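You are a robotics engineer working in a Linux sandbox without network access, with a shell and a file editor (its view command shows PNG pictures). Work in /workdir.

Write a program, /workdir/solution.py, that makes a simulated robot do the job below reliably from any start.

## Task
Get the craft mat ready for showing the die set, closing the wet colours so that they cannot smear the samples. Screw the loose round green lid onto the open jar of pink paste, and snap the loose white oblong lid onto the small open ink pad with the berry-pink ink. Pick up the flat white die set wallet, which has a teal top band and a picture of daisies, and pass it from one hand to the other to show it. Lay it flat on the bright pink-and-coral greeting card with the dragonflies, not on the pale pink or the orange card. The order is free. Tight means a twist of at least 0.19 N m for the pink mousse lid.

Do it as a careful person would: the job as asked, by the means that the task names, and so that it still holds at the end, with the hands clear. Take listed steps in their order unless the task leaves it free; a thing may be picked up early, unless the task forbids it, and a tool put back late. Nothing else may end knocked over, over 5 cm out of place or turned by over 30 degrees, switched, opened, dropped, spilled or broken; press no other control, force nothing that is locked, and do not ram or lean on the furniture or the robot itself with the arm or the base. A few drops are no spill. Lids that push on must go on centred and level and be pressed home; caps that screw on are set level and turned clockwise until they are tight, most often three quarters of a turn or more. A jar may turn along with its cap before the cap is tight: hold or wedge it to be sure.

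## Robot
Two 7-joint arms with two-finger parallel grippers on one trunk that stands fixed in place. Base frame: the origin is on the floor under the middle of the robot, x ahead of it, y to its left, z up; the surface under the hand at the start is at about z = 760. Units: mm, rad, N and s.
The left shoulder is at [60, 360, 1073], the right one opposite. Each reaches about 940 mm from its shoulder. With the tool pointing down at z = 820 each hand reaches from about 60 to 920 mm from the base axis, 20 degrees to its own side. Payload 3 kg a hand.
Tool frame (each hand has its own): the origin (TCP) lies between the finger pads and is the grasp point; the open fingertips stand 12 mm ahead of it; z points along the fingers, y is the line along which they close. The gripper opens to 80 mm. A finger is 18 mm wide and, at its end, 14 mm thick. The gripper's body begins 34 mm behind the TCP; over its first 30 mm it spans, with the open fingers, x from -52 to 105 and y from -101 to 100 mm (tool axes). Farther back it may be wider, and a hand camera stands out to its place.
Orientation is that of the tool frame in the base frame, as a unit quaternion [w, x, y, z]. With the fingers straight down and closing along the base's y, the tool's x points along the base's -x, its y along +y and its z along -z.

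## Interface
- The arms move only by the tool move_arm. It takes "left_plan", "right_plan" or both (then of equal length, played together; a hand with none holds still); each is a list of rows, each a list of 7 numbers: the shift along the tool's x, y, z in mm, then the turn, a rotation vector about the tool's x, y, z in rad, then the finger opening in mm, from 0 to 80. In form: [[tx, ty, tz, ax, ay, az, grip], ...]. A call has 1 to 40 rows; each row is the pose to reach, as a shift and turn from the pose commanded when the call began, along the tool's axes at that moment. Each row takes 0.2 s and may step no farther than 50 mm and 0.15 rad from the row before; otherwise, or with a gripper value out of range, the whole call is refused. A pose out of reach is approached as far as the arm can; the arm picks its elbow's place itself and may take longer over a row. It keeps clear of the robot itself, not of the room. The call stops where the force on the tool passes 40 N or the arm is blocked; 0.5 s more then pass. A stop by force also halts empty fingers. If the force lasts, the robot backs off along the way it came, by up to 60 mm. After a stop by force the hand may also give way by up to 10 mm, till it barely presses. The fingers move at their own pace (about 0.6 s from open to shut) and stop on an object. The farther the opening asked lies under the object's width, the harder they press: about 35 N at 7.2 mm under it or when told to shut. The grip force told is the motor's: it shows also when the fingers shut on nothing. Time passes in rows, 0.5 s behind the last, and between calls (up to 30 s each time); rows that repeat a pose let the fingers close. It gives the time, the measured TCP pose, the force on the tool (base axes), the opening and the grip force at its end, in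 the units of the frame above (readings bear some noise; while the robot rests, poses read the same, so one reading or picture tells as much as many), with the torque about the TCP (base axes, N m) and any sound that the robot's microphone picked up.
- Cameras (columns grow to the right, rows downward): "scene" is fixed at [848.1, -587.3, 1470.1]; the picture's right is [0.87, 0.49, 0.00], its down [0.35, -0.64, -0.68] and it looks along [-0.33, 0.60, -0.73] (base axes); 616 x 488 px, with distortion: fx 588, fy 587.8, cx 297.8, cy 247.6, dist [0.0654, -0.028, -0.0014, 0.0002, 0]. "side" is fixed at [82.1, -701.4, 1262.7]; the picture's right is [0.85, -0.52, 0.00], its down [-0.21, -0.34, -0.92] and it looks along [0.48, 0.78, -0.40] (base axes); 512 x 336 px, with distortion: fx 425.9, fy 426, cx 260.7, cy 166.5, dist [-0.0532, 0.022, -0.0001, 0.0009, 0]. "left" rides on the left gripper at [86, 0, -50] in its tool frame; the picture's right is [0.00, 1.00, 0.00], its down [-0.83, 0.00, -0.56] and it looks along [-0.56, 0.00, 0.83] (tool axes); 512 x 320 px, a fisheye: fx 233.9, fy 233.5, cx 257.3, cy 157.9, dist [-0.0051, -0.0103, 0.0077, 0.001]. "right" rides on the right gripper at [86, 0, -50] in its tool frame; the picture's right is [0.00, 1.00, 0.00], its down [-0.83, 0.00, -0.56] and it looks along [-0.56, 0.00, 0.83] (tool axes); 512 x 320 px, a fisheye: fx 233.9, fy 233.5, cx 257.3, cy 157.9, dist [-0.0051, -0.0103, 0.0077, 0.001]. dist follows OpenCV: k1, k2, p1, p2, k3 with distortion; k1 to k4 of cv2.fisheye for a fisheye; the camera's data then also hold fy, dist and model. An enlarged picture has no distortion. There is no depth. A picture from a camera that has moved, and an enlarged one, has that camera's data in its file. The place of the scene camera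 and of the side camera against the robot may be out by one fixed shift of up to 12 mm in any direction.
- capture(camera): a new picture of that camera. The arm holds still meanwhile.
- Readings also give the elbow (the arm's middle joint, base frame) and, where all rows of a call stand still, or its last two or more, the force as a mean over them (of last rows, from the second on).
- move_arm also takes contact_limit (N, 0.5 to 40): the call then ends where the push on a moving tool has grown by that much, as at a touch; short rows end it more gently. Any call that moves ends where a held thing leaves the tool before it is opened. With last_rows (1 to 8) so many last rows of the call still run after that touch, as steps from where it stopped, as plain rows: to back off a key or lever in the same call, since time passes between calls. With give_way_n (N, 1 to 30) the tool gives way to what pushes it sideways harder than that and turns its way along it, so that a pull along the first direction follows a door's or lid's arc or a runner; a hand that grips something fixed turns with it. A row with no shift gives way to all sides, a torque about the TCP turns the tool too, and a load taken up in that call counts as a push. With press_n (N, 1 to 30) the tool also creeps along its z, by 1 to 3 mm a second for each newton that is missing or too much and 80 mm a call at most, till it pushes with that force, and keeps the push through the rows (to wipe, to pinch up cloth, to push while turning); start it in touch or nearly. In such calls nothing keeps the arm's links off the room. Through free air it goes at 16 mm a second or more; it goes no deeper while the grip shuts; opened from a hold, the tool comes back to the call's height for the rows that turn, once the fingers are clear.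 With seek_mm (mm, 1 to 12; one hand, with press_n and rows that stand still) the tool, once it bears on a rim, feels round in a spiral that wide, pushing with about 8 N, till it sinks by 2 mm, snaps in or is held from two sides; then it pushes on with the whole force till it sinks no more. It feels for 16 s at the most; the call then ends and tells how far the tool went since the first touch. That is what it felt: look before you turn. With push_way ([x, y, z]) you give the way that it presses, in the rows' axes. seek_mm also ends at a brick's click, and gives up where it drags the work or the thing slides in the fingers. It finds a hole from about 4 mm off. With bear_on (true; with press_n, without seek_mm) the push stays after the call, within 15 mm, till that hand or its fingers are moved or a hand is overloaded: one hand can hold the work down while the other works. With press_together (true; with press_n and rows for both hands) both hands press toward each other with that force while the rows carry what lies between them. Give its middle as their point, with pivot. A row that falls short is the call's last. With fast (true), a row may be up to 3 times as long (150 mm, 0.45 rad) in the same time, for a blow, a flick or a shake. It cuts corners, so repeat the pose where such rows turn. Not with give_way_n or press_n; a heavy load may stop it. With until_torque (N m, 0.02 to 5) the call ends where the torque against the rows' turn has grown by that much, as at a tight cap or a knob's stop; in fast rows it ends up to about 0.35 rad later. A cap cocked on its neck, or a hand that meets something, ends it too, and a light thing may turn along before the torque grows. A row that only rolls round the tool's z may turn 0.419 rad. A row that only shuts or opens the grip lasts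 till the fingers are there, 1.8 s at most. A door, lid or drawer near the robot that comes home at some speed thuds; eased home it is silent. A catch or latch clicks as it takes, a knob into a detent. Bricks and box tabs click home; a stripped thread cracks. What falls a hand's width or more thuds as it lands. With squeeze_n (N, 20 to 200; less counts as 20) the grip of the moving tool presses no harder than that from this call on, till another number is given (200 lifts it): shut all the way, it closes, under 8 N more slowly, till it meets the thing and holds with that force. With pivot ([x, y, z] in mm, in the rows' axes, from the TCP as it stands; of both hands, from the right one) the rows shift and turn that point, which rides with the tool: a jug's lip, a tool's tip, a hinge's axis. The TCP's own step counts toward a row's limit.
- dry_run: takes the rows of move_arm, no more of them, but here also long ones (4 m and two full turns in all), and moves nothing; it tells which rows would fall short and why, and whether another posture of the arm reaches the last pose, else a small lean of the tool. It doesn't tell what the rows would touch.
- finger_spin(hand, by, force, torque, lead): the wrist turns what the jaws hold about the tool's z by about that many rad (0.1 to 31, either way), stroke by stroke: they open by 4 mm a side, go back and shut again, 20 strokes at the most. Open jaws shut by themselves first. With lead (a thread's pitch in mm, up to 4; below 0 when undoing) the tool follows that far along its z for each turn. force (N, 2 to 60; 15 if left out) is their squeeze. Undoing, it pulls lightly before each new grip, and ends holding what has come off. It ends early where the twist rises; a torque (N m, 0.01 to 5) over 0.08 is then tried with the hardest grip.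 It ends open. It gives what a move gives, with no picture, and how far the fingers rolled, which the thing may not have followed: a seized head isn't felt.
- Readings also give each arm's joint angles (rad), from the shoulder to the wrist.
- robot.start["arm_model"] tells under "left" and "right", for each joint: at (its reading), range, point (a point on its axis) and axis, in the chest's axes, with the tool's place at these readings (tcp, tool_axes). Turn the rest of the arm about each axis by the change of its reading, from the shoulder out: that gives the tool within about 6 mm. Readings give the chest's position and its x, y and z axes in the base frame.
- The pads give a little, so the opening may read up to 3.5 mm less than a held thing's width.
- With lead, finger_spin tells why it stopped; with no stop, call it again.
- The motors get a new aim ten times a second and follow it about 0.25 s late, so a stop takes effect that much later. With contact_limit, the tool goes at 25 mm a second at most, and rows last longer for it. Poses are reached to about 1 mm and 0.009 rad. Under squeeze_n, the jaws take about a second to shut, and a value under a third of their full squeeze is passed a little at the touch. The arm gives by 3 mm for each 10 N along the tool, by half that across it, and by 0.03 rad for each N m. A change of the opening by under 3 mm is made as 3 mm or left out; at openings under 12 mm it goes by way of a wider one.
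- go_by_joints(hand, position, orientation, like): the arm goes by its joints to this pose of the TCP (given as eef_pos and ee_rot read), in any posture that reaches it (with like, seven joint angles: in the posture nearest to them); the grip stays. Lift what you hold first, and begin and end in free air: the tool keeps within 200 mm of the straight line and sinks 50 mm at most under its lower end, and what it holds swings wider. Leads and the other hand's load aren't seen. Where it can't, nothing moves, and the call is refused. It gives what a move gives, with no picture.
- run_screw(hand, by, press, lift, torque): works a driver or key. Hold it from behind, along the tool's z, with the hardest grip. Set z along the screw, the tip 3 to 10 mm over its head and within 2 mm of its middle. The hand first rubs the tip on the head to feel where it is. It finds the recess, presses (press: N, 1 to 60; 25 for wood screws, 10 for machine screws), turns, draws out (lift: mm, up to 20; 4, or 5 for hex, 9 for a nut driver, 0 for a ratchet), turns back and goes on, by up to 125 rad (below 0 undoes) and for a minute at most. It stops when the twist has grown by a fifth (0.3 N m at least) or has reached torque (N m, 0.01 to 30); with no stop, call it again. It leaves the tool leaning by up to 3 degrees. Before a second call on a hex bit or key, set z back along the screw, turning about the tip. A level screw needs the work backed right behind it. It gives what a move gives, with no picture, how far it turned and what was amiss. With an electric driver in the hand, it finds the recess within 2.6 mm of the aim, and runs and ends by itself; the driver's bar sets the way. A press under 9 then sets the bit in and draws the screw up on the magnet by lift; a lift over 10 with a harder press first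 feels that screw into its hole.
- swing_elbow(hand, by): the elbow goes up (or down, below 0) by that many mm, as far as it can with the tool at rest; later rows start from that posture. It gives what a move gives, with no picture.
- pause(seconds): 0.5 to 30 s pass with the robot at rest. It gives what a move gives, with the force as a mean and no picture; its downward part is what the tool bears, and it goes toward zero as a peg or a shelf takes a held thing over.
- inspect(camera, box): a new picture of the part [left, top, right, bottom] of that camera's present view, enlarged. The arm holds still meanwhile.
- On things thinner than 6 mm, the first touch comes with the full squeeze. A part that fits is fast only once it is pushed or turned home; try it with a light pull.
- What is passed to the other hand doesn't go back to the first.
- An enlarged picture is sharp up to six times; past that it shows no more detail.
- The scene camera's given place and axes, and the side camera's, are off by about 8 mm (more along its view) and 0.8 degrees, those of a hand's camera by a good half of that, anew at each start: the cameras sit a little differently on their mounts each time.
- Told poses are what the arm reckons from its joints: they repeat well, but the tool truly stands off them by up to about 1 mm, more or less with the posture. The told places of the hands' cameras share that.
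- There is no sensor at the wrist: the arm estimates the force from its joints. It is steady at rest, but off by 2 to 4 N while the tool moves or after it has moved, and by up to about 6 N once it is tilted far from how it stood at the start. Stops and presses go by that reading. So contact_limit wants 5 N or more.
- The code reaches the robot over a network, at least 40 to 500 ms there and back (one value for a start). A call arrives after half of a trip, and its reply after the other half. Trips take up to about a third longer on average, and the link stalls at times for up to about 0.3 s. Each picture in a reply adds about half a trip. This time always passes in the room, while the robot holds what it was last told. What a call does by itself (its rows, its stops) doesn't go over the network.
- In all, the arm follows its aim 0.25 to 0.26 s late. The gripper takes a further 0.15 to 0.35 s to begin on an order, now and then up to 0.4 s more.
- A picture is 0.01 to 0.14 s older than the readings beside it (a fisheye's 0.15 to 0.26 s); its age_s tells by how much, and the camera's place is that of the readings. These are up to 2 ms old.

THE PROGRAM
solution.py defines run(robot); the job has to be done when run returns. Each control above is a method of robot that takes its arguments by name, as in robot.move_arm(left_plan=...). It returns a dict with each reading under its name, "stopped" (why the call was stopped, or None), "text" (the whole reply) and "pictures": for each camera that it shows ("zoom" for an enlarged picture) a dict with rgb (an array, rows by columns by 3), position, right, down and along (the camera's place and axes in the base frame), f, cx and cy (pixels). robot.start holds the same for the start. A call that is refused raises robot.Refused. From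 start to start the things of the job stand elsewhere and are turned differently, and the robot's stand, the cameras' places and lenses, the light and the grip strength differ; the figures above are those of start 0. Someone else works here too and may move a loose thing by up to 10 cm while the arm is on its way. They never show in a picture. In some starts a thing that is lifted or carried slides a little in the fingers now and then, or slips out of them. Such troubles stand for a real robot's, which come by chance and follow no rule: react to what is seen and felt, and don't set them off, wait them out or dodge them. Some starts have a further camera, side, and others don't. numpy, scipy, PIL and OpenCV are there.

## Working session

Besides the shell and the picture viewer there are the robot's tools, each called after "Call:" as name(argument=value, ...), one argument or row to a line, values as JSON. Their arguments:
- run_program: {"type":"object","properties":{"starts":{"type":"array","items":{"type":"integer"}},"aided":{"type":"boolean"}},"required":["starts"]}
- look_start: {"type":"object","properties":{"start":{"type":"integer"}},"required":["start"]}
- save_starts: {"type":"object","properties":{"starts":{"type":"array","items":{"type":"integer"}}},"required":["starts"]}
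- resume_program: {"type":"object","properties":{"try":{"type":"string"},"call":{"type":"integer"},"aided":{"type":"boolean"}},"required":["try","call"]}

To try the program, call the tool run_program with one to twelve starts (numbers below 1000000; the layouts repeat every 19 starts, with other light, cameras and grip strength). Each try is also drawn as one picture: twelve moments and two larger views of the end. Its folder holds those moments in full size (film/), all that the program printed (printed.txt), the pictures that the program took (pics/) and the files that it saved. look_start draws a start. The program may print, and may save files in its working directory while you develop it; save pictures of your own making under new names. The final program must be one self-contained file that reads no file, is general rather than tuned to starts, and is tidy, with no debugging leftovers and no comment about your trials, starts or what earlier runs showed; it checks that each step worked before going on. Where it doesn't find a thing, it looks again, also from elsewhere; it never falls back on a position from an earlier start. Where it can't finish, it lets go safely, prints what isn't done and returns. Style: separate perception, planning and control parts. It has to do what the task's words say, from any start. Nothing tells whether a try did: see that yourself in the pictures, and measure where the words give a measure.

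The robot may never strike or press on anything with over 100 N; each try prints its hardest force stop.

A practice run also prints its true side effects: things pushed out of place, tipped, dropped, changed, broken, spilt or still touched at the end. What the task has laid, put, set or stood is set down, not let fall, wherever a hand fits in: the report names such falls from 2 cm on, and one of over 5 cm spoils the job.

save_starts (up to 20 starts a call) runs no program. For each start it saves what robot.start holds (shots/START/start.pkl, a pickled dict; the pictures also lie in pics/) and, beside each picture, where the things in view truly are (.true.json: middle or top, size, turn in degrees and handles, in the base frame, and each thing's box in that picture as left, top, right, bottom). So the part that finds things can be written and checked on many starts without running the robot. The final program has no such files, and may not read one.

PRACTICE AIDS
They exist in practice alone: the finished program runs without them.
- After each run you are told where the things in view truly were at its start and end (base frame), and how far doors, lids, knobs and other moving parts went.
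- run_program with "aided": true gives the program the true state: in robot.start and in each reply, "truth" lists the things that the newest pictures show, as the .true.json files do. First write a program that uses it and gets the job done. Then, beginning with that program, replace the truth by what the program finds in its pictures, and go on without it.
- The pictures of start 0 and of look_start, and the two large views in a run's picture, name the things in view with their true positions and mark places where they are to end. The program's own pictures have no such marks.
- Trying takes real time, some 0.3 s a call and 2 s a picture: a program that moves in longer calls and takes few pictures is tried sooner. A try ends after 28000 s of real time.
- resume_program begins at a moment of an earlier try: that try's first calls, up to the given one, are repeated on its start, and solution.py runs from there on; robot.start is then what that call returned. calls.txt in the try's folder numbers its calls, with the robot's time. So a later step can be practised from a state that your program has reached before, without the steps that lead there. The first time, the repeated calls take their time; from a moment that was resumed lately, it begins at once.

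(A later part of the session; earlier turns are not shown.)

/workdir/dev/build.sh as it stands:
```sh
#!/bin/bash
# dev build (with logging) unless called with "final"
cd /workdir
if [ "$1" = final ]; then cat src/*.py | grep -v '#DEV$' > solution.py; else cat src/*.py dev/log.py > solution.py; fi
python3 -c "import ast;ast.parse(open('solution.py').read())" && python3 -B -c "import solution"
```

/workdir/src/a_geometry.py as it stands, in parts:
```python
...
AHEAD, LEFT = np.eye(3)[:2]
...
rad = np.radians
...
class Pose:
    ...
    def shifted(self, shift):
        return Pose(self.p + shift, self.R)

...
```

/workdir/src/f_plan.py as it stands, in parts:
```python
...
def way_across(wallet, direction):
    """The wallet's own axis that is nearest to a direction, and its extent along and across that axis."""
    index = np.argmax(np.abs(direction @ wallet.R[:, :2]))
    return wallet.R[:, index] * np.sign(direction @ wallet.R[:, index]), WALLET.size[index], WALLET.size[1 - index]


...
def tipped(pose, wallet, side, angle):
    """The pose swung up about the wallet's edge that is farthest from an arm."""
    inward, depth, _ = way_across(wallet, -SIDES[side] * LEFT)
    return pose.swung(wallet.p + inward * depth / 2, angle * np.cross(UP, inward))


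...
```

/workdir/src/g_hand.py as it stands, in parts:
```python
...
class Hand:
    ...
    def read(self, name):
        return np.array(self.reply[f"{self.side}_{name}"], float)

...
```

```bash
cd /workdir; cat src/c_things.py src/d_relief.py src/e_arm.py src/f_plan.py
```

```text
# ======================================================================================
# Perception: the things of the job. A thing's pose is that of the middle of its top face.
# ======================================================================================

@dataclass(eq=False)
class Thing:
    name: str
    size: tuple  # length, width, height
    rough: Pattern  # for finding it
    fine: Pattern  # for measuring it
    period: float  # the turn after which it looks the same (0 if it is round)
    floors: tuple = (3,)  # the heights over the table at which it may lie

    @property
    def step(self):
        """The size of the cells in which it is searched for."""
        return max(self.rough.radius / 25, 1.2)


SWATCHES = [Patch(oblong(3.25 + 8.35 * i, 8.35 * j, 7.17, 7.17), 0.62 + 0.14 * (j - i))
            for i in (-1, 0, 1) for j in (-1, 0, 1)]
PAD_LID = Thing("white lid", (68.5, 39, 12), Pattern(colour_filter(16, 6, (0.0, 0.8)), SWATCHES, 7),
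                Pattern(redness, SWATCHES), 2 * np.pi, (3, 15))
FELT = [Patch(oblong(0, 0, 54.5, 27.9, 3))]
INK_PAD = Thing("open ink pad", (67, 39, 13), Pattern(colour_filter(15, 7, (0.25, 0.5)), FELT, 4),
                Pattern(redness, FELT), np.pi)
JAR_LID = Thing("green lid", (67, 67, 13.5),
                Pattern(colour_filter(-170, 14, (0.04, 0.11), (0.33, 0.45)),
                        [Patch(disc(33), depth=11), Patch(oblong(0, 0, 33.5, 42.4)[::-1], 0.0)]),
                Pattern(darkness, [Patch(oblong(0, 0, 33.5, 42.4)), Patch(oblong(0, 0, 32.4, 41.3)[::-1])]),
                np.pi, (3, 20, 35))
JAR = Thing("open jar", (66, 66, 36),
            Pattern(colour_filter(0, 18, (0.025, 0.07), (0.17, 0.25)), [Patch(disc(31), depth=12)], 12),
            Pattern(colour_filter(0, 60, (0.0, 0.14)), [Patch(disc(30.3))]), 0.0)
WALLET_PRINT = [Patch(oblong(84.4, 0, 36.2, 150)), Patch(oblong(-0.8, 25.8, 107.8, 73.4), 0.7)]
WALLET = Thing("wallet", (205, 150, 4), Pattern(colour_filter(166, 14, (0.06, 0.3)), WALLET_PRINT, 12),
               Pattern(colour_filter(166, 40, (0.0, 0.5)), WALLET_PRINT), 2 * np.pi, tuple(range(5, 140, 20)))
CARD_PRINT = Pattern(colour_filter(14, 17, (0.3, 0.55)), [Patch(oblong(0, 0, 173, 124))], 12)
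CARD = Thing("dragonfly card", (181, 133, 5), CARD_PRINT, CARD_PRINT, np.pi)
THINGS = (PAD_LID, INK_PAD, JAR_LID, JAR, WALLET, CARD)


def find_thing(views, thing, middle=TABLE_MIDDLE, half=TABLE_HALF, tops=None, tilt=1e-4):
    """The rough pose of a thing within the area, with its top near one of these heights, or None."""
    tops = np.add(thing.floors, TABLE_Z + thing.size[2]) if tops is None else tops
    frames = [Pose.level(*middle[:2], top, 0) for top in tops]
    pose, score = search(views, thing.rough, frames, half, thing.step, np.arange(0, max(thing.period, 0.1), np.pi / 18))
    log('  find', thing.name, round(score, 2), pose.p)  #DEV
    if score < 0.55:
        return None
    near = sorted(views, key=lambda view: np.linalg.norm(view.camera.p - pose.p))[:5]
    spread = [3 * thing.step, 3 * thing.step, 4 * thing.step, tilt, tilt, 0.1]
    return refine(near, thing.rough, pose, spread, thing.step * np.array([3, 2, 1.5]))[0]


def measure_thing(views, thing, rough, tilt=1e-4):
    """The exact pose of a thing from close views, or None if they do not show it there."""
    spread = [3 * thing.step, 3 * thing.step, 4 * thing.step, tilt, tilt, 0.1]
    rough = refine(views, thing.rough, rough, spread, thing.step * np.array([2.5, 1.5]))[0]
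    pose, share = refine(views, thing.fine, rough, spread, thing.step * np.array([1.5, 0.8, 0.5]))
    log('  measure', thing.name, round(share, 2), pose, truth=thing)  #DEV
    return pose if share > 0.5 else None


# ======================================================================================
# Perception: what stands in the hands' way
# ======================================================================================

class Relief:
    """The heights of what stands on the table. A point counts as solid where most views
    agree on its colour, and that is not the colour of the table behind it."""

    STEP = 4.0

    def __init__(self, views):
        self.views = views
        self.grid = plane_points(Pose.level(*TABLE_MIDDLE, TABLE_Z + 3, 0), TABLE_HALF, self.STEP)
        images = [cv2.GaussianBlur(np.log(view.rgb + 20), None, 1.0) for view in views]
        gains = np.ma.median(self.departures(images, self.grid).reshape(len(views), -1, 3), axis=1).filled(0)
        images = [image - gain for image, gain in zip(images, gains)]
        unlike_table = np.linalg.norm(self.departures(images, self.grid).filled(0), axis=-1)
        self.heights = np.full(self.grid.shape[:2], TABLE_Z)
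        for height in range(20, 130, 6):
            points = self.grid + height * UP
            departures = self.departures(images, points)
            votes = np.linalg.norm(departures.filled(1), axis=-1) < 0.15
            for vote, view, unlike in zip(votes, views, unlike_table):
                behind = points + (points - view.camera.p) * height / (view.camera.p[2] - points[0, 0, 2])
                vote &= self.lookup(unlike, behind) > 0.2
            share = votes.sum(axis=0) / np.maximum(departures[..., 0].count(axis=0), 4)
            self.heights[ndimage.uniform_filter(share, 3) > 0.5] = points[0, 0, 2]

    def departures(self, images, points):
        """By how much each view's colour at the points differs from the median of those that look down on them."""
        samples = []
        for view, image in zip(self.views, images):
            colours, valid = view.sample(image, points)
            sight = view.camera.p - points
            valid &= sight[..., 2] > 0.6 * np.linalg.norm(sight, axis=-1)
            samples.append(np.ma.array(colours, mask=np.dstack([~valid] * 3)))
        samples = np.ma.stack(samples)
        return samples - np.ma.median(samples, axis=0)

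    def lookup(self, cells, points):
        columns, rows = np.moveaxis((points - self.grid[0, 0])[..., :2] / self.STEP, -1, 0)
        return ndimage.map_coordinates(cells, [rows, columns], order=0)

    def add(self, thing, pose):
        """Enters a thing whose pose is known."""
        inside = np.all(np.abs(pose.inverse().apply(self.grid)[..., :2]) < np.divide(thing.size[:2], 2), axis=-1)
        self.heights[inside] = np.maximum(self.heights[inside], pose.p[2])

    def overlap(self, points):
        """By how much, in all, the points lie inside what stands there or close beside it."""
        return np.sum(np.maximum(self.lookup(ndimage.maximum_filter(self.heights, 7), points) - points[:, 2], 0))


def room_under(views, wallet, points):
    """The share of these points under the wallet through which some view sees the plain grey table."""
    free = np.zeros(points.shape[:2], bool)
    local = wallet.inverse().apply(points)
    for view in views:
        colours, valid = view.sample(view.rgb, points)
        camera = wallet.inverse().apply(view.camera.p)
        crossing = local + (camera - local) * local[..., 2:] / (local[..., 2:] - camera[2])
        valid &= np.any(np.abs(crossing[..., :2]) > np.divide(WALLET.size[:2], 2) + 6, axis=-1)
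        free |= valid & (np.hypot(*chroma(colours)) < 0.15)
    return free.mean()


# ======================================================================================
# Planning: what the arm can reach
# ======================================================================================

class ArmModel:
    """An arm's kinematics, from the robot's own description of it."""

    EASY = np.array([0.0, 0.0, 0.0, 1.8, 0.0, 1.3, -0.8])  # a posture far from all joint limits

    def __init__(self, start, side):
        model = start["arm_model"][side]
        chest = Pose(np.array(start["chest position"], float), np.transpose(start["chest axes"]))
        self.at = np.array(model["at"])
        self.low, self.high = np.transpose(model["range"]) + [[0.06], [-0.06]]
        self.points = chest.apply(model["point"])
        self.axes = np.array([unit(chest.R @ axis) for axis in model["axis"]])
        _, y, z = np.array(model["tool_axes"])
        self.tool = chest @ Pose(np.array(model["tcp"], float), axes_from(z, y))

    def forward(self, joints):
        """The tool's pose, and each joint's point and axis."""
        link, points, axes = Pose(np.zeros(3), np.eye(3)), [], []
        for point, axis, rotation in zip(self.points, self.axes, turn(self.axes * (joints - self.at)[:, None])):
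            points.append(link.apply(point))
            axes.append(link.R @ axis)
            link = link @ Pose(point - rotation @ point, rotation)
        return link @ self.tool, np.array(points), np.array(axes)

    def solve(self, pose, joints):
        """The joint angles for the pose that lie near the given ones, or None."""
        for _ in range(60):
            tool, points, axes = self.forward(joints)
            error = np.concatenate([(pose.p - tool.p) / 300, turn_vector(pose.R @ tool.R.T)])
            if np.abs(error).max() < 1e-3:
                return joints
            jacobian = np.vstack([np.cross(axes, tool.p - points).T / 300, axes.T])
            for _ in range(3):
                step = jacobian.T @ np.linalg.solve(jacobian @ jacobian.T + 1e-3 * np.eye(6), error)
                jacobian[:, ((joints <= self.low) & (step < 0)) | ((joints >= self.high) & (step > 0))] = 0
            joints = np.clip(joints + step * min(1, 0.4 / (np.abs(step).max() + 1e-9)), self.low, self.high)
        return None

    def posture(self, pose):
        """The easiest joint angles for the pose, or None."""
        found = [self.solve(pose, np.array([0.1, 0, 0, 2, 0, 1.1, roll])) for roll in (-2.8, -0.8, 1.2)]
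        return min((joints for joints in found if joints is not None), default=None,
                   key=lambda joints: np.linalg.norm((joints - self.EASY) / (self.high - self.low)))

    def follows(self, path, joints=None):
        """Whether the arm can go along the poses, from these joint angles or from its easiest."""
        if joints is None:
            joints = self.posture(path[0])
        for pose in path:
            if joints is not None:
                joints = self.solve(pose, joints)
        return joints is not None


def line(start, goal, step=40.0, long_way=False):
    """Poses from start to goal, at most step and 0.12 rad apart."""
    rotation = turn_vector(goal.R @ start.R.T)
    if long_way and np.linalg.norm(rotation) > np.pi / 2:
        rotation = rotation - 2 * np.pi * unit(rotation)
    count = int(max(np.linalg.norm(goal.p - start.p) / step, np.linalg.norm(rotation) / 0.12)) + 1
    return [Pose(start.p + (goal.p - start.p) * share, turn(rotation * share) @ start.R)
            for share in np.arange(1, count + 1) / count]


# ======================================================================================
# Planning: where to look from
# ======================================================================================

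CARRY_Z = TABLE_Z + 130  # the tool passes over everything on the table at this height
TRAVEL_Z = TABLE_Z + 250  # and changes its posture at this one
SIDES = {"left": 1, "right": -1}

# The camera's place, its azimuth and the tool's lean (degrees) for the views that cover the table.
SURVEY = {"left": [(300, 200, 1130, 180, 0), (540, 330, 1100, 130, 0), (720, 170, 1100, 60, 20),
                   (480, 60, 1120, 240, 10), (400, 150, 1140, 190, 32)],
          "right": [(330, -150, 1100, 180, 0), (560, -330, 1100, 230, 0), (780, -250, 1100, 300, 10),
                    (760, -50, 1100, 360, 25), (540, -100, 1100, 350, 32), (380, -20, 1130, 300, 30)]}


def camera_at(place, axes):
    return Pose(place - axes @ CAMERA.p, axes)


def parking(side):
    return Pose(np.array([400.0, 420.0 * SIDES[side], 1060.0]), leaning(np.pi, 0))


def survey_poses(side, number):
    """The poses for a survey; each further survey looks from somewhat different places."""
    shift = 45 * heading(2.4 * number) * min(number, 1)
    return [camera_at(np.add(place, shift), leaning(rad(azimuth), rad(lean))) for *place, azimuth, lean in SURVEY[side]]


def overviews(model, side, point):
    """Two poses that look down at a point from different ways, so that glare spoils one at most."""
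    choices = [leaning(rad(azimuth * SIDES[side]), rad(lean)) for azimuth, lean in ((130, 0), (170, 25), (80, 25), (40, 25))]
    poses = [camera_at(point - 280 * (axes @ CAMERA.R)[:, 2], axes).not_below(TRAVEL_Z) for axes in choices]
    return [pose for pose in poses if model.posture(pose) is not None][:2]


def beside(point, axes):
    """A pose whose camera sees both the point and, next to it, what the fingers hold."""
    return Pose(point + 70 * UP + 55 * np.cross(axes[:, 1], UP), axes)


# ======================================================================================
# Planning: the lids
# ======================================================================================

HAND_UNDERSIDE = np.array([(x, y, -30) for x in (-32, 0, 32) for y in range(-100, 101, 20)]
                          + [(x, y, -30) for x in (-52, 60, 85, 105) for y in (-20, 0, 20)]
                          + [(0, side * y, z) for side in (-1, 1) for y, z in ((50, 0), (66, -20))], float)
STROKE = rad(55)  # the turn of one stroke of the wrist
FINGERTIP = np.array([-7.0, 0.0, 11.0])  # between the edges with which leant fingers bear on a flat top


def lid_grip(model, relief, lid, pose, lean, wanted):
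    """The grip on a lid that has most room and, of those, is nearest to the wanted azimuth. An oblong lid
    is taken by its ends, which stay free even where its pad stands close beside another."""
    turns = np.arange(0, 2 * np.pi, np.pi / 12) if lid is JAR_LID else pose.yaw + rad([90, -90])
    grips = [Pose(pose.p + 3 * UP, leaning(azimuth, lean)) for azimuth in turns]
    grips.sort(key=lambda grip: relief.overlap(grip.apply(HAND_UNDERSIDE)) - 12 * np.cos(grip.yaw - wanted))
    for grip in grips:
        if model.follows([grip.not_below(CARRY_Z), grip]):
            return grip
    raise Trouble(f"the {lid.name} is out of reach")


def pad_axes(model, pad):
    """The tool's axes over the ink pad, the way round that leaves the wrist most play."""
    for azimuth in sorted(pad.yaw + rad([90, -90]), key=np.sin):
        grip = Pose(pad.p, leaning(azimuth, 0))
        if model.follows([beside(pad.p, grip.R), grip]):
            return grip.R
    raise Trouble("the ink pad is out of reach")


def stroke(start, point, angle, drift=np.zeros(3)):
    """Poses that turn clockwise about the upright through a point, while that drifts."""
    shares = np.linspace(0, 1, 9)[1:]
    return [start.swung(point, -share * angle * UP).shifted(share * drift) for share in shares]


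def jar_stance(model, jar):
    """The azimuth at which strokes on the jar begin, and the least lean that brings them within reach."""
    bearing = np.arctan2(*(jar.p - model.points[0])[1::-1])
    for lean, azimuth in itertools.product(rad([25, 30, 35, 40]), bearing + rad([25, 10, -10])):
        start = Pose(jar.p + 25 * UP + 10 * heading(bearing), leaning(azimuth, lean))
        if model.follows([beside(jar.p, start.R), start.raised(20), *stroke(start, start.p, STROKE)]):
            return azimuth, lean
    raise Trouble("the jar is out of reach")


def lid_home(lid, vessel, place, held):
    """Where the lid comes to rest on its open vessel, turned as little as may be from how it is held."""
    yaw = place.yaw + np.round((held.yaw - place.yaw) / vessel.period) * vessel.period if vessel.period else held.yaw
    return Pose.level(*place.p + lid.size[2] / 2 * UP, yaw)


def sits_on(lid, vessel, rise):
    """Whether a lid's pose is centred and level on a vessel's, with its top no more than rise higher."""
    return np.linalg.norm((lid.p - vessel.p)[:2]) < 15 and lid.tilt < rad(3) and 0 < lid.p[2] - vessel.p[2] < rise


# ======================================================================================
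# Planning: the wallet
# ======================================================================================

SHOWING_PLACE = np.array([500.0, 30.0, 960.0])  # where both hands reach the wallet from their own sides
BITE = 14.0  # how far inside the wallet's edge the fingers hold it


def way_across(wallet, direction):
    """The wallet's own axis that is nearest to a direction, and its extent along and across that axis."""
    index = np.argmax(np.abs(direction @ wallet.R[:, :2]))
    return wallet.R[:, index] * np.sign(direction @ wallet.R[:, index]), WALLET.size[index], WALLET.size[1 - index]


def edge_grip(wallet, side, end=0):
    """A flat grip on the edge that faces an arm, in its middle or near an end, with the camera towards the robot."""
    inward, depth, length = way_across(wallet, -SIDES[side] * LEFT)
    normal = wallet.R[:, 2]
    point = wallet.p - normal * WALLET.size[2] / 2 - inward * (depth / 2 - BITE) + np.cross(normal, inward) * end * (length / 2 - 32)
    return Pose(point, axes_from(inward, -SIDES[side] * normal))


def tipped(pose, wallet, side, angle):
    """The pose swung up about the wallet's edge that is farthest from an arm."""
    inward, depth, _ = way_across(wallet, -SIDES[side] * LEFT)
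    return pose.swung(wallet.p + inward * depth / 2, angle * np.cross(UP, inward))


def overhang_grip(views, wallet):
    """The flat grip for the right hand at the corner that has most room for a finger under it."""
    def room(grip):
        return room_under(views, wallet, plane_points(grip.shifted(-40 * UP), (15, 15), 3))

    grip = max((edge_grip(wallet, "right", end) for end in (-1, 1)), key=room)
    log('  room', [room(edge_grip(wallet, "right", end)) for end in (-1, 1)])  #DEV
    if room(grip) < 0.5 or wallet.p[2] < TABLE_Z + 60:
        raise Trouble("no corner of the wallet stands free")
    return grip


def laying(card, held):
    """For a wallet held in the left hand: its pose on the card, the tool's pose that sets its far edge down,
    and the poses along which the lower finger, once opened, lets its near edge down and draws away."""
    choices = [Pose.level(*card.p + 4 * UP, card.yaw + quarter * np.pi / 2) for quarter in range(4)]
    wallet = min(choices, key=lambda pose: (pose @ held.inverse()).R[1, 2])
    inward, depth, _ = way_across(wallet, -LEFT)
    slope, steep = rad(37), rad(60)
    start = tipped(wallet @ held.inverse(), wallet, "left", slope)

    def near_edge(angle):
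        return tipped(wallet.shifted(-inward * depth / 2), wallet, "left", angle).p

    opened = slope - np.arcsin(OPEN / 2 / depth)
    rest = start.inverse().apply(near_edge(opened))
    lowest = np.arcsin((8 + (12 - rest[2]) * np.sin(steep)) / depth)
    path = []
    for share in np.linspace(0, 1, 13)[1:]:
        axes = turn(share * (steep - slope) * np.cross(UP, inward)) @ start.R
        path.append(Pose(near_edge(opened + share * (lowest - opened)) - axes @ rest, axes))
    return wallet, start, path + line(path[-1], path[-1].shifted(-34 * inward), 2.0)
```

```bash
cd /workdir; cat src/g_hand.py src/h_job.py dev/log.py
```

```text
# ======================================================================================
# Control: one hand
# ======================================================================================

class Hand:
    """Moves one arm by poses in the base frame, and takes its camera's pictures."""

    def __init__(self, robot, side):
        self.robot, self.side = robot, side
        self.model = ArmModel(robot.start, side)
        self.reply = robot.start
        self.aim = self.tcp  # the pose last commanded
        self.opening = OPEN  # the opening last commanded
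        self.load, self.source = None, None  # the thing held, and the pose at which it was taken
        self.mount, self.cast = np.zeros(6), np.ones(3)

    def read(self, name):
        return np.array(self.reply[f"{self.side}_{name}"], float)

    @property
    def tcp(self):
        return Pose(self.read("eef_pos"), Rotation.from_quat(np.roll(self.read("ee_rot"), -1)).as_matrix())

    @property
    def width(self):
        return float(self.read("grip_width"))

    def heard(self, sound):
        return any(sound in text for text in self.reply["text"].splitlines() if text.startswith("heard"))

    def wait(self, seconds):
        self.reply = self.robot.pause(seconds=seconds)

    def play(self, poses, openings=None, **options):
        """Plays the poses as the rows of one call. Returns whether it ran to its end."""
        openings = np.broadcast_to(self.opening if openings is None else openings, len(poses))
        steps = [self.aim.inverse() @ pose for pose in poses]
        rows = [np.hstack([step.p, turn_vector(step.R), opening]).tolist() for step, opening in zip(steps, openings)]
        self.reply = self.robot.move_arm(**{f"{self.side}_plan": rows}, **options)
        self.aim, self.opening = self.tcp if self.reply["stopped"] else poses[-1], float(openings[-1])
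        log_call(self, poses[-1], options)  #DEV
        return not self.reply["stopped"]

    def follow(self, path, **options):
        return all(self.play(path[first:first + 20], **options) for first in range(0, len(path), 20))

    def move(self, goal, step=40.0):
        """Goes straight through free air, turning the way round that the wrist allows."""
        for _ in range(3):
            if self.tcp.near(goal, 1.3, 0.012) and self.aim.near(goal, 0.3, 0.003):
                return
            joints = self.read("joint angles")
            ways = [line(self.aim, goal, step, long_way) for long_way in (False, True)]
            if not self.follow(next((way for way in ways if self.model.follows(way, joints)), ways[0])):
                raise Trouble(f"the {self.side} arm {self.reply['stopped']}")
            if not self.tcp.near(goal, 1.3, 0.012):
                self.aim = self.tcp
        if not self.tcp.near(goal, 4, 0.04):
            raise Trouble(f"the {self.side} arm cannot reach its goal")

    def feel(self, goal, force, step=5.0):
        """Goes slowly towards the goal. Returns whether it touched something on the way."""
        return not self.follow(line(self.aim, goal, step), contact_limit=force)

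    def press(self, path, force):
        """Follows the path while pushing down."""
        return self.play(path, press_n=force, push_way=(-self.aim.R.T @ UP).tolist())

    def approach(self, goal):
        """Goes to a pose near the table, over whatever stands in between."""
        if not goal.near(self.aim.raised(goal.p[2] - self.aim.p[2]), 20, 0.2):
            self.move(self.aim.not_below(CARRY_Z))
            self.move(goal.not_below(CARRY_Z), 30)
        self.move(goal, 25)

    def travel(self, goal):
        """Changes posture high over the table, to a pose over the goal."""
        self.move(self.aim.not_below(TRAVEL_Z))
        goal = goal.not_below(TRAVEL_Z)
        joints = self.model.posture(goal)
        if joints is None:
            raise Trouble(f"the {self.side} arm cannot reach its goal")
        quaternion = np.roll(Rotation.from_matrix(goal.R).as_quat(), 1)
        try:
            self.reply = self.robot.go_by_joints(hand=self.side, position=goal.p.tolist(),
                                                 orientation=quaternion.tolist(), like=joints.tolist())
            self.aim = self.tcp if self.reply["stopped"] else goal
            log_call(self, goal, 'joints')  #DEV
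        except self.robot.Refused:
            log('REFUSED joints', goal)  #DEV
            pass
        self.move(goal)

    def park(self):
        if self.load:
            self.approach(Pose(parking(self.side).p - 100 * UP, self.aim.R))
        elif not self.aim.near(parking(self.side), 5, 0.1):
            self.travel(parking(self.side))

    def grip(self, opening, rows=1):
        """Opens or shuts the fingers, gently if it is spread over many rows."""
        self.play([self.aim] * (rows + 1), np.append(np.linspace(self.width, opening, rows + 1)[1:], opening))

    def holds(self, thing):
        """Whether the shut fingers stand as far apart as they should on this thing."""
        meant = thing.size[2] if thing is WALLET else thing.size[0]
        return max(meant - 6, 1.0) < self.width < meant + 6

    def take(self, thing, rows=1):
        self.grip(0, rows)
        if not self.holds(thing):
            raise Trouble(f"the {self.side} hand has missed the {thing.name}")
        self.load, self.source = thing, self.aim

    def release(self, rows=1):
        self.grip(OPEN, rows)
        self.load = None

    def look(self):
        picture = self.robot.capture(camera=self.side)["pictures"][self.side]
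        return View(picture, self.width, self.mount, self.cast)

    def enlarge(self, view, middle, radius):
        """A closer picture of a ball in the view that the camera has now."""
        height, width = view.rgb.shape[:2]
        half = view.focal[0] * np.arcsin(min(radius / np.linalg.norm(middle - view.camera.p), 0.9))
        pixel = np.clip(view.project(middle), 0, [width, height])
        box = np.clip([pixel - half, pixel + half], 0, [width, height]).astype(int).ravel().tolist()
        picture = self.robot.inspect(camera=self.side, box=box)["pictures"]["zoom"]
        return View(picture, self.width, self.mount, self.cast)

    def sight(self, thing, middle, half, tilt=1e-4):
        """The exact pose of a small thing near the middle, from a plain and an enlarged picture, or None."""
        view = self.look()
        rough = find_thing([view], thing, middle, half, [middle[2]], tilt)
        return rough and measure_thing([self.enlarge(view, rough.p, thing.size[0] / 2 + 12)], thing, rough, tilt)

    def overview(self, thing, middle, tilt=1e-4):
        """The exact pose of a large thing near the middle, from two views high over it, or None."""
        views = []
        for pose in overviews(self.model, self.side, middle):
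            self.travel(pose)
            views.append(self.look())
        rough = find_thing(views, thing, middle, 130, [middle[2]], tilt) if views else None
        return rough and measure_thing(views, thing, rough, tilt)


# ======================================================================================
# Control: the job
# ======================================================================================

TIGHT = 0.19  # N m
ATTEMPTS = 5


class Job:
    """The steps of the job. Each can be called again after a Trouble, and goes on from how things stand."""

    def __init__(self, robot):
        self.left, self.right = Hand(robot, "left"), Hand(robot, "right")
        self.places = {}  # where each thing was last seen
        self.lost = set(THINGS)  # the things that have to be looked for
        self.covered = set()  # the vessels on which a lid has been set
        self.surveys, self.views, self.relief = 0, [], None

    # ---- Keeping track of the things ----

    def survey(self):
        """Looks over the whole table with the empty hands for all that is lost."""
        self.views = []
        for hand, other in ((self.left, self.right), (self.right, self.left)):
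            if not hand.load:
                other.park()
                self.views += self.tour(hand)
        self.surveys += 1
        self.relief = Relief(self.views)
        for thing in list(self.lost):
            self.note(thing, find_thing(self.views, thing))
        if WALLET in self.places:
            self.relief.add(WALLET, self.places[WALLET])

    def tour(self, hand):
        """One hand's views for a survey. The first ones also tell how its camera sits and sees grey."""
        views = []
        for pose in survey_poses(hand.side, self.surveys):
            if hand.model.posture(pose) is not None:
                hand.travel(pose)
                views.append(hand.look())
        if self.surveys == 0:
            hand.mount, hand.cast = calibrate_mount(views), colour_cast([view.picture for view in views])
            log('mount', hand.side, hand.mount * [1, 1, 1, 1e3, 1e3, 1e3], hand.cast)  #DEV
        return [View(view.picture, view.opening, hand.mount, hand.cast) for view in views]

    def note(self, thing, pose):
        if pose is None:
            self.lost.add(thing)
        else:
            self.lost.discard(thing)
            self.places[thing] = pose

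    def place(self, thing):
        if thing in self.lost:
            self.survey()
        if thing in self.lost:
            raise Trouble(f"the {thing.name} is not to be seen")
        return self.places[thing]

    def look_around(self, hand, thing):
        """Looks for a thing from higher up."""
        hand.move(hand.aim.not_below(TRAVEL_Z))
        self.note(thing, find_thing([hand.look()], thing, hand.aim.p, 220))

    def locate(self, hand, thing, stance, tilt=1e-4):
        """Measures a small thing from the pose that stance gives for its place, and follows it if it has moved."""
        for attempt in range(5):
            expected = self.place(thing)
            hand.approach(stance(expected).shifted(4 * attempt * heading(2.4 * attempt)))
            seen = hand.sight(thing, expected.p, 60, tilt)
            if seen is None:
                self.look_around(hand, thing)
                continue
            self.note(thing, seen)
            if seen.near(expected, 12) and (thing.period == 0 or thing is JAR_LID or abs(np.sin(seen.yaw - expected.yaw)) < 0.15):
                return seen
        raise Trouble(f"the {thing.name} cannot be measured")

    # ---- Lids ----

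    def pick_lid(self, lid, lean, azimuth):
        hand = self.right

        def grip_on(pose):
            return lid_grip(hand.model, self.relief, lid, pose, lean, azimuth)

        above = grip_on(self.place(lid))
        self.left.park()
        hand.travel(above)
        grip = grip_on(self.locate(hand, lid, lambda pose: grip_on(pose).raised(50), 0.05))
        hand.approach(grip.raised(30))
        if hand.feel(grip, 8):
            raise Trouble(f"something is in the way at the {lid.name}")
        hand.take(lid)
        hand.move(grip.raised(40), 15)

    def set_lid(self, lid, vessel, axes_for):
        """Lowers the held lid over the rim of its vessel. Returns the middle of the lid's top."""
        hand = self.right
        for attempt in range(5):
            place = self.locate(hand, vessel, lambda pose: beside(pose.p, axes_for(pose)))
            held = hand.sight(lid, hand.tcp.p - 4 * UP, 20, 0.1)
            if held is None:
                raise Trouble(f"the {lid.name} is not to be seen in the hand")
            home = lid_home(lid, vessel, place, held).shifted(0.5 * attempt * heading(2.4 * attempt))
            goal = home @ held.inverse() @ hand.tcp
            hand.move(goal.raised(45), 20)
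            hand.move(goal.raised(14), 15)
            touched = hand.feel(goal.raised(-5), 6, 2.0)
            log('TOUCH', lid.name, touched, hand.tcp.p - goal.p)  #DEV
            if touched and hand.holds(lid) and hand.tcp.p[2] < goal.p[2] + 3:
                self.note(lid, home)
                return home.p
            hand.move(hand.aim.raised(40), 15)
        raise Trouble(f"the {lid.name} does not go over the rim")

    def leave_lid(self, vessel):
        self.right.release()
        self.right.move(self.right.aim.raised(50), 15)
        self.covered.add(vessel)

    def lid_on(self, lid, vessel, axes, rise):
        """The pose of a lid that has been set on its vessel, which is taken to have gone along with it."""
        pose = self.locate(self.right, lid, lambda pose: Pose(pose.p + 50 * UP, axes), 0.05)
        if not sits_on(pose, self.places[vessel], rise):
            self.covered.discard(vessel)
            raise Trouble(f"the {lid.name} does not sit on its place")
        return pose

    def bear_on(self, point, axes, force):
        """Presses the fingertips on a lid's top, to either side of this point."""
        hand = self.right
        tip = FINGERTIP * [np.sign(axes[2, 0].round(2)), 1, 1]
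        hand.grip(46)
        hand.move(Pose(point + 5 * UP - axes @ tip, axes), 15)
        hand.press([hand.aim] * 10, force)

    def close_ink_pad(self):
        hand = self.right
        if INK_PAD not in self.covered:
            if not hand.load:
                self.pick_lid(PAD_LID, 0, Pose(UP, pad_axes(hand.model, self.place(INK_PAD))).yaw)
            self.set_lid(PAD_LID, INK_PAD, lambda pose: pad_axes(hand.model, pose))
            hand.press([hand.aim] * 10, 22)
            snapped = hand.heard("snap")
            self.leave_lid(INK_PAD)
        else:
            snapped = False
        axes = pad_axes(hand.model, self.places[INK_PAD])
        lid = self.lid_on(PAD_LID, INK_PAD, axes, 8.5)
        if not snapped:
            self.bear_on(lid.p, axes, 30)
            snapped = hand.heard("snap")
            hand.move(hand.aim.raised(40), 15)
            hand.grip(OPEN)
            self.lid_on(PAD_LID, INK_PAD, axes, 8.5 if snapped else 6)

    def close_jar(self):
        hand = self.right
        if JAR not in self.covered:
            azimuth, lean = jar_stance(hand.model, self.place(JAR))
            if not hand.load:
                self.pick_lid(JAR_LID, lean, azimuth)
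            lean = np.arcsin(hand.source.R[2, 0])
            middle = self.set_lid(JAR_LID, JAR, lambda pose: leaning(jar_stance(hand.model, pose)[0], lean))
            hand.press([hand.aim] * 3 + stroke(hand.aim, middle, STROKE), 10)
            self.leave_lid(JAR)
        self.screw_down()

    def screw_down(self):
        """Turns the lid under the fingertips, whose push also holds the jar against the mat.

        The reading of the torque has an unknown offset that stays the same at rest. So a stroke's twist
        is at least what the reading falls by while the arm rests and the jar creeps out from under it.
        """
        hand, jar = self.right, self.places[JAR]
        axes = leaning(*jar_stance(hand.model, jar))
        twist = 0.0
        for _ in range(20):
            lid = self.lid_on(JAR_LID, JAR, axes, 9.5)
            log('LID', lid.p - jar.p, 'twist', twist)  #DEV
            if twist >= TIGHT and lid.p[2] < jar.p[2] + 5.5:
                return
            self.bear_on(lid.p, axes, 30)
            homeward = np.clip((jar.p - lid.p) * [1, 1, 0], -3, 3)
            hand.press(stroke(hand.aim, lid.p, STROKE if twist < TIGHT / 2 else STROKE / 4, homeward), 30)
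            twist = hand.read("wrist_torque")[2]
            hand.wait(5)
            twist -= hand.read("wrist_torque")[2]
            hand.move(hand.aim.raised(25), 12)
            hand.grip(OPEN)
        raise Trouble(f"a twist of {TIGHT} N m has not been felt")

    # ---- The wallet ----

    def pick_wallet(self):
        """Takes the wallet by a corner that overhangs its stand, while the other hand watches from above."""
        hand = self.right
        for _ in range(4):
            expected = self.place(WALLET)
            flat = overhang_grip(self.views, expected)
            grip = tipped(flat, expected, "right", np.arcsin((TABLE_Z + 111 - flat.p[2]) / 135))
            back = -60 * flat.R[:, 2]
            if not hand.aim.near(grip.shifted(back), 30, 0.3):
                self.left.park()
                hand.travel(grip.shifted(back + 50 * AHEAD))
            hand.move(grip.shifted(back), 25)
            self.note(WALLET, self.left.overview(WALLET, expected.p))
            if WALLET not in self.lost and self.places[WALLET].near(expected, 4, 0.04):
                break
        else:
            raise Trouble("the wallet does not stay in one place")
        self.left.park()
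        if hand.feel(grip, 8):
            raise Trouble("something is in the way at the wallet")
        hand.take(WALLET, 8)
        hand.move(grip.raised(80), 15)
        self.offset = flat.inverse() @ expected

    def pass_wallet(self):
        giver, taker = self.right, self.left
        axes = axes_from(LEFT, UP)
        giver.move(Pose(SHOWING_PLACE - axes @ self.offset.p, axes), 20)
        wallet = taker.overview(WALLET, SHOWING_PLACE, 0.1)
        if wallet is None:
            raise Trouble("the wallet is not to be seen in the hand")
        grip = edge_grip(wallet, "left")
        taker.travel(grip.shifted(120 * LEFT + 100 * UP))
        taker.move(grip.shifted(-50 * grip.R[:, 2]), 30)
        if taker.feel(grip, 8):
            raise Trouble("something is in the way at the wallet")
        taker.take(WALLET, 4)
        giver.release()
        giver.move(giver.aim.shifted(-100 * LEFT), 20)

    def lay_wallet(self):
        hand = self.left
        wallet = self.right.overview(WALLET, hand.aim.apply([0, 0, 60]), 0.1)
        if wallet is None:
            raise Trouble("the wallet is not to be seen in the hand")
        held = hand.tcp.inverse() @ wallet
        self.right.park()
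        for _ in range(4):
            expected = self.place(CARD)
            hand.move(laying(expected, held)[1].raised(70), 20)
            self.note(CARD, find_thing([hand.look()], CARD, expected.p, 130))
            if CARD not in self.lost and self.places[CARD].near(expected, 10):
                break
        self.set_wallet_down(self.place(CARD), held)

    def set_wallet_down(self, card, held):
        hand = self.left
        wallet, start, path = laying(card, held)
        hand.move(start.raised(20), 15)
        hand.feel(start.raised(2), 6, 3.0)
        hand.release(8)
        hand.follow(line(hand.aim, start, 3.0) + path)
        hand.move(hand.aim.shifted(30 * LEFT + 120 * UP), 25)
        self.note(WALLET, wallet)

    def show_wallet(self):
        self.place(CARD)
        if not self.left.load:
            if not self.right.load:
                self.pick_wallet()
            self.pass_wallet()
        self.lay_wallet()
        wallet = self.left.overview(WALLET, self.places[WALLET].p, 0.05)
        self.note(WALLET, wallet)
        log('LAID', wallet, self.places[CARD])  #DEV
        if wallet is None or not wallet.near(self.places[CARD], 25) or wallet.tilt > rad(7):
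            raise Trouble("the wallet does not lie flat on the card")

    # ---- After a trouble ----

    def recover(self):
        """Notices what has slipped out of a hand, and gets the empty hands open and clear."""
        for hand in (self.right, self.left):
            hand.wait(1)
            slipped = hand.load if hand.load and not hand.holds(hand.load) else None
            if slipped or not hand.load:
                hand.release()
                hand.move(hand.aim.shifted(-40 * hand.aim.R[:, 2]), 15)
                hand.move(hand.aim.not_below(TRAVEL_Z))
            if slipped:
                self.look_around(hand, slipped)

    def let_go(self):
        """Sets down what is still held."""
        hand = self.right
        if hand.load:
            hand.approach(hand.source.raised(20))
            hand.feel(hand.source, 6)
            hand.release(6)
        if self.left.load:
            nominal = Pose.level(0, 0, 0, 0)
            self.set_wallet_down(self.places[CARD], edge_grip(nominal, "left").inverse() @ nominal)
        self.recover()


def attempt(robot, action):
    """Does an action. Returns what went wrong, or None."""
    try:
        action()
    except (Trouble, robot.Refused) as trouble:
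        log('TROUBLE', action.__name__, trouble)  #DEV
        return str(trouble)
    return None


def run(robot):
    log_start(robot)  #DEV
    job = Job(robot)
    steps = {"snapping the lid on the ink pad": job.close_ink_pad,
             "screwing the lid tight on the jar": job.close_jar,
             "showing the wallet and laying it on the card": job.show_wallet}
    for name, step in steps.items():
        for _ in range(ATTEMPTS):
            trouble = attempt(robot, step)
            if trouble is None:
                break
            attempt(robot, job.recover)
        else:
            attempt(robot, job.let_go)
            print(f"Not done: {name} ({trouble}).")
    for hand in (job.left, job.right):
        attempt(robot, hand.park)
    log_end(robot)  #DEV


# ---- development logging ----
import pickle, time
np.set_printoptions(precision=2, suppress=True, linewidth=250)
_LOG = dict(file=None, truth={}, time=0, n=0, pics=[])
_NAMES = {'white lid': 'pink dye pad lid', 'open ink pad': 'pink dye ink pad', 'green lid': 'pink mousse lid', 'open jar': 'pink mousse jar', 'wallet': 'die set wallet', 'dragonfly card': 'dragonfly greeting card'}
Pose.__repr__ = lambda s: f"<{s.p.round(1)} yaw {np.degrees(s.yaw):.1f} tilt {np.degrees(s.tilt):.1f}>"
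def log(*a, truth=None):
    if _LOG['file'] is None: return
    t = _LOG['truth'].get(_NAMES[truth.name]) if truth else None
    print(f"{_LOG['n']:3d} {_LOG['time']:6.1f}", *a, *(['| true', t['centre'], t['yaw'], t['tilt'], t.get('foot_top_z')] if t else []), file=_LOG['file'], flush=True)
def log_call(hand, goal, options):
    r = hand.reply; m = goal.inverse() @ hand.tcp
    extra = [x for x in r['text'].split('\n') if not x.startswith(('left_', 'right_', 'time', 'chest')) and x.strip() and 'joints allow' not in x]
    o = options if isinstance(options, str) else ','.join(f'{k}={v}' for k, v in options.items() if k != 'push_way')
    log('    .', hand.side[0], hand.tcp, 'miss', round(np.linalg.norm(m.p), 1), round(np.linalg.norm(turn_vector(m.R)), 3), 'w', hand.width, hand.read('finger_force'), 'F', hand.read('force'), o, 'STOP' if r['stopped'] else '', ' / '.join(extra)[:260])
def log_start(robot):
    _LOG['file'] = open('log.txt', 'w'); _LOG['t0'] = time.time()
    def wrap(name):
        f = getattr(robot, name)
        def g(**k):
            _LOG['n'] += 1
            r = f(**k); _LOG['time'] = r.get('time', _LOG['time'])
            if name in ('capture', 'inspect'):
                _LOG['pics'].append((_LOG['n'], name, k, r['pictures'], r.get('truth')))
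                for t in r.get('truth') or []: _LOG['truth'][t['name']] = t
            return r
        setattr(robot, name, g)
    for n in ('move_arm', 'capture', 'inspect', 'go_by_joints', 'pause'): wrap(n)
def log_end(robot):
    log('END', round(time.time() - _LOG['t0']))
    pickle.dump(_LOG['pics'], open('pics.pkl', 'wb'))
```

```bash
cd /workdir; python3 - <<'E'
import re
p='src/f_plan.py'; s=open(p).read()
s=s.replace("""    inward, depth, _ = way_across(wallet, -LEFT)
    slope, steep = rad(37), rad(60)
    start = tipped(""","""    inward, depth, _ = way_across(wallet, -LEFT)
    wallet = wallet.shifted(-SKID * inward)
    slope, steep = rad(37), rad(60)
    start = tipped(""")
s=s.replace("""BITE = 14.0  # how far inside the wallet's edge the fingers hold it
""","""BITE = 14.0  # how far inside the wallet's edge the fingers hold it
SKID = 7.0  # how far its lower edge slides on when the fingers open
""")
open(p,'w').write(s)
E
bash dev/build.sh
```

```text
(no output)
```

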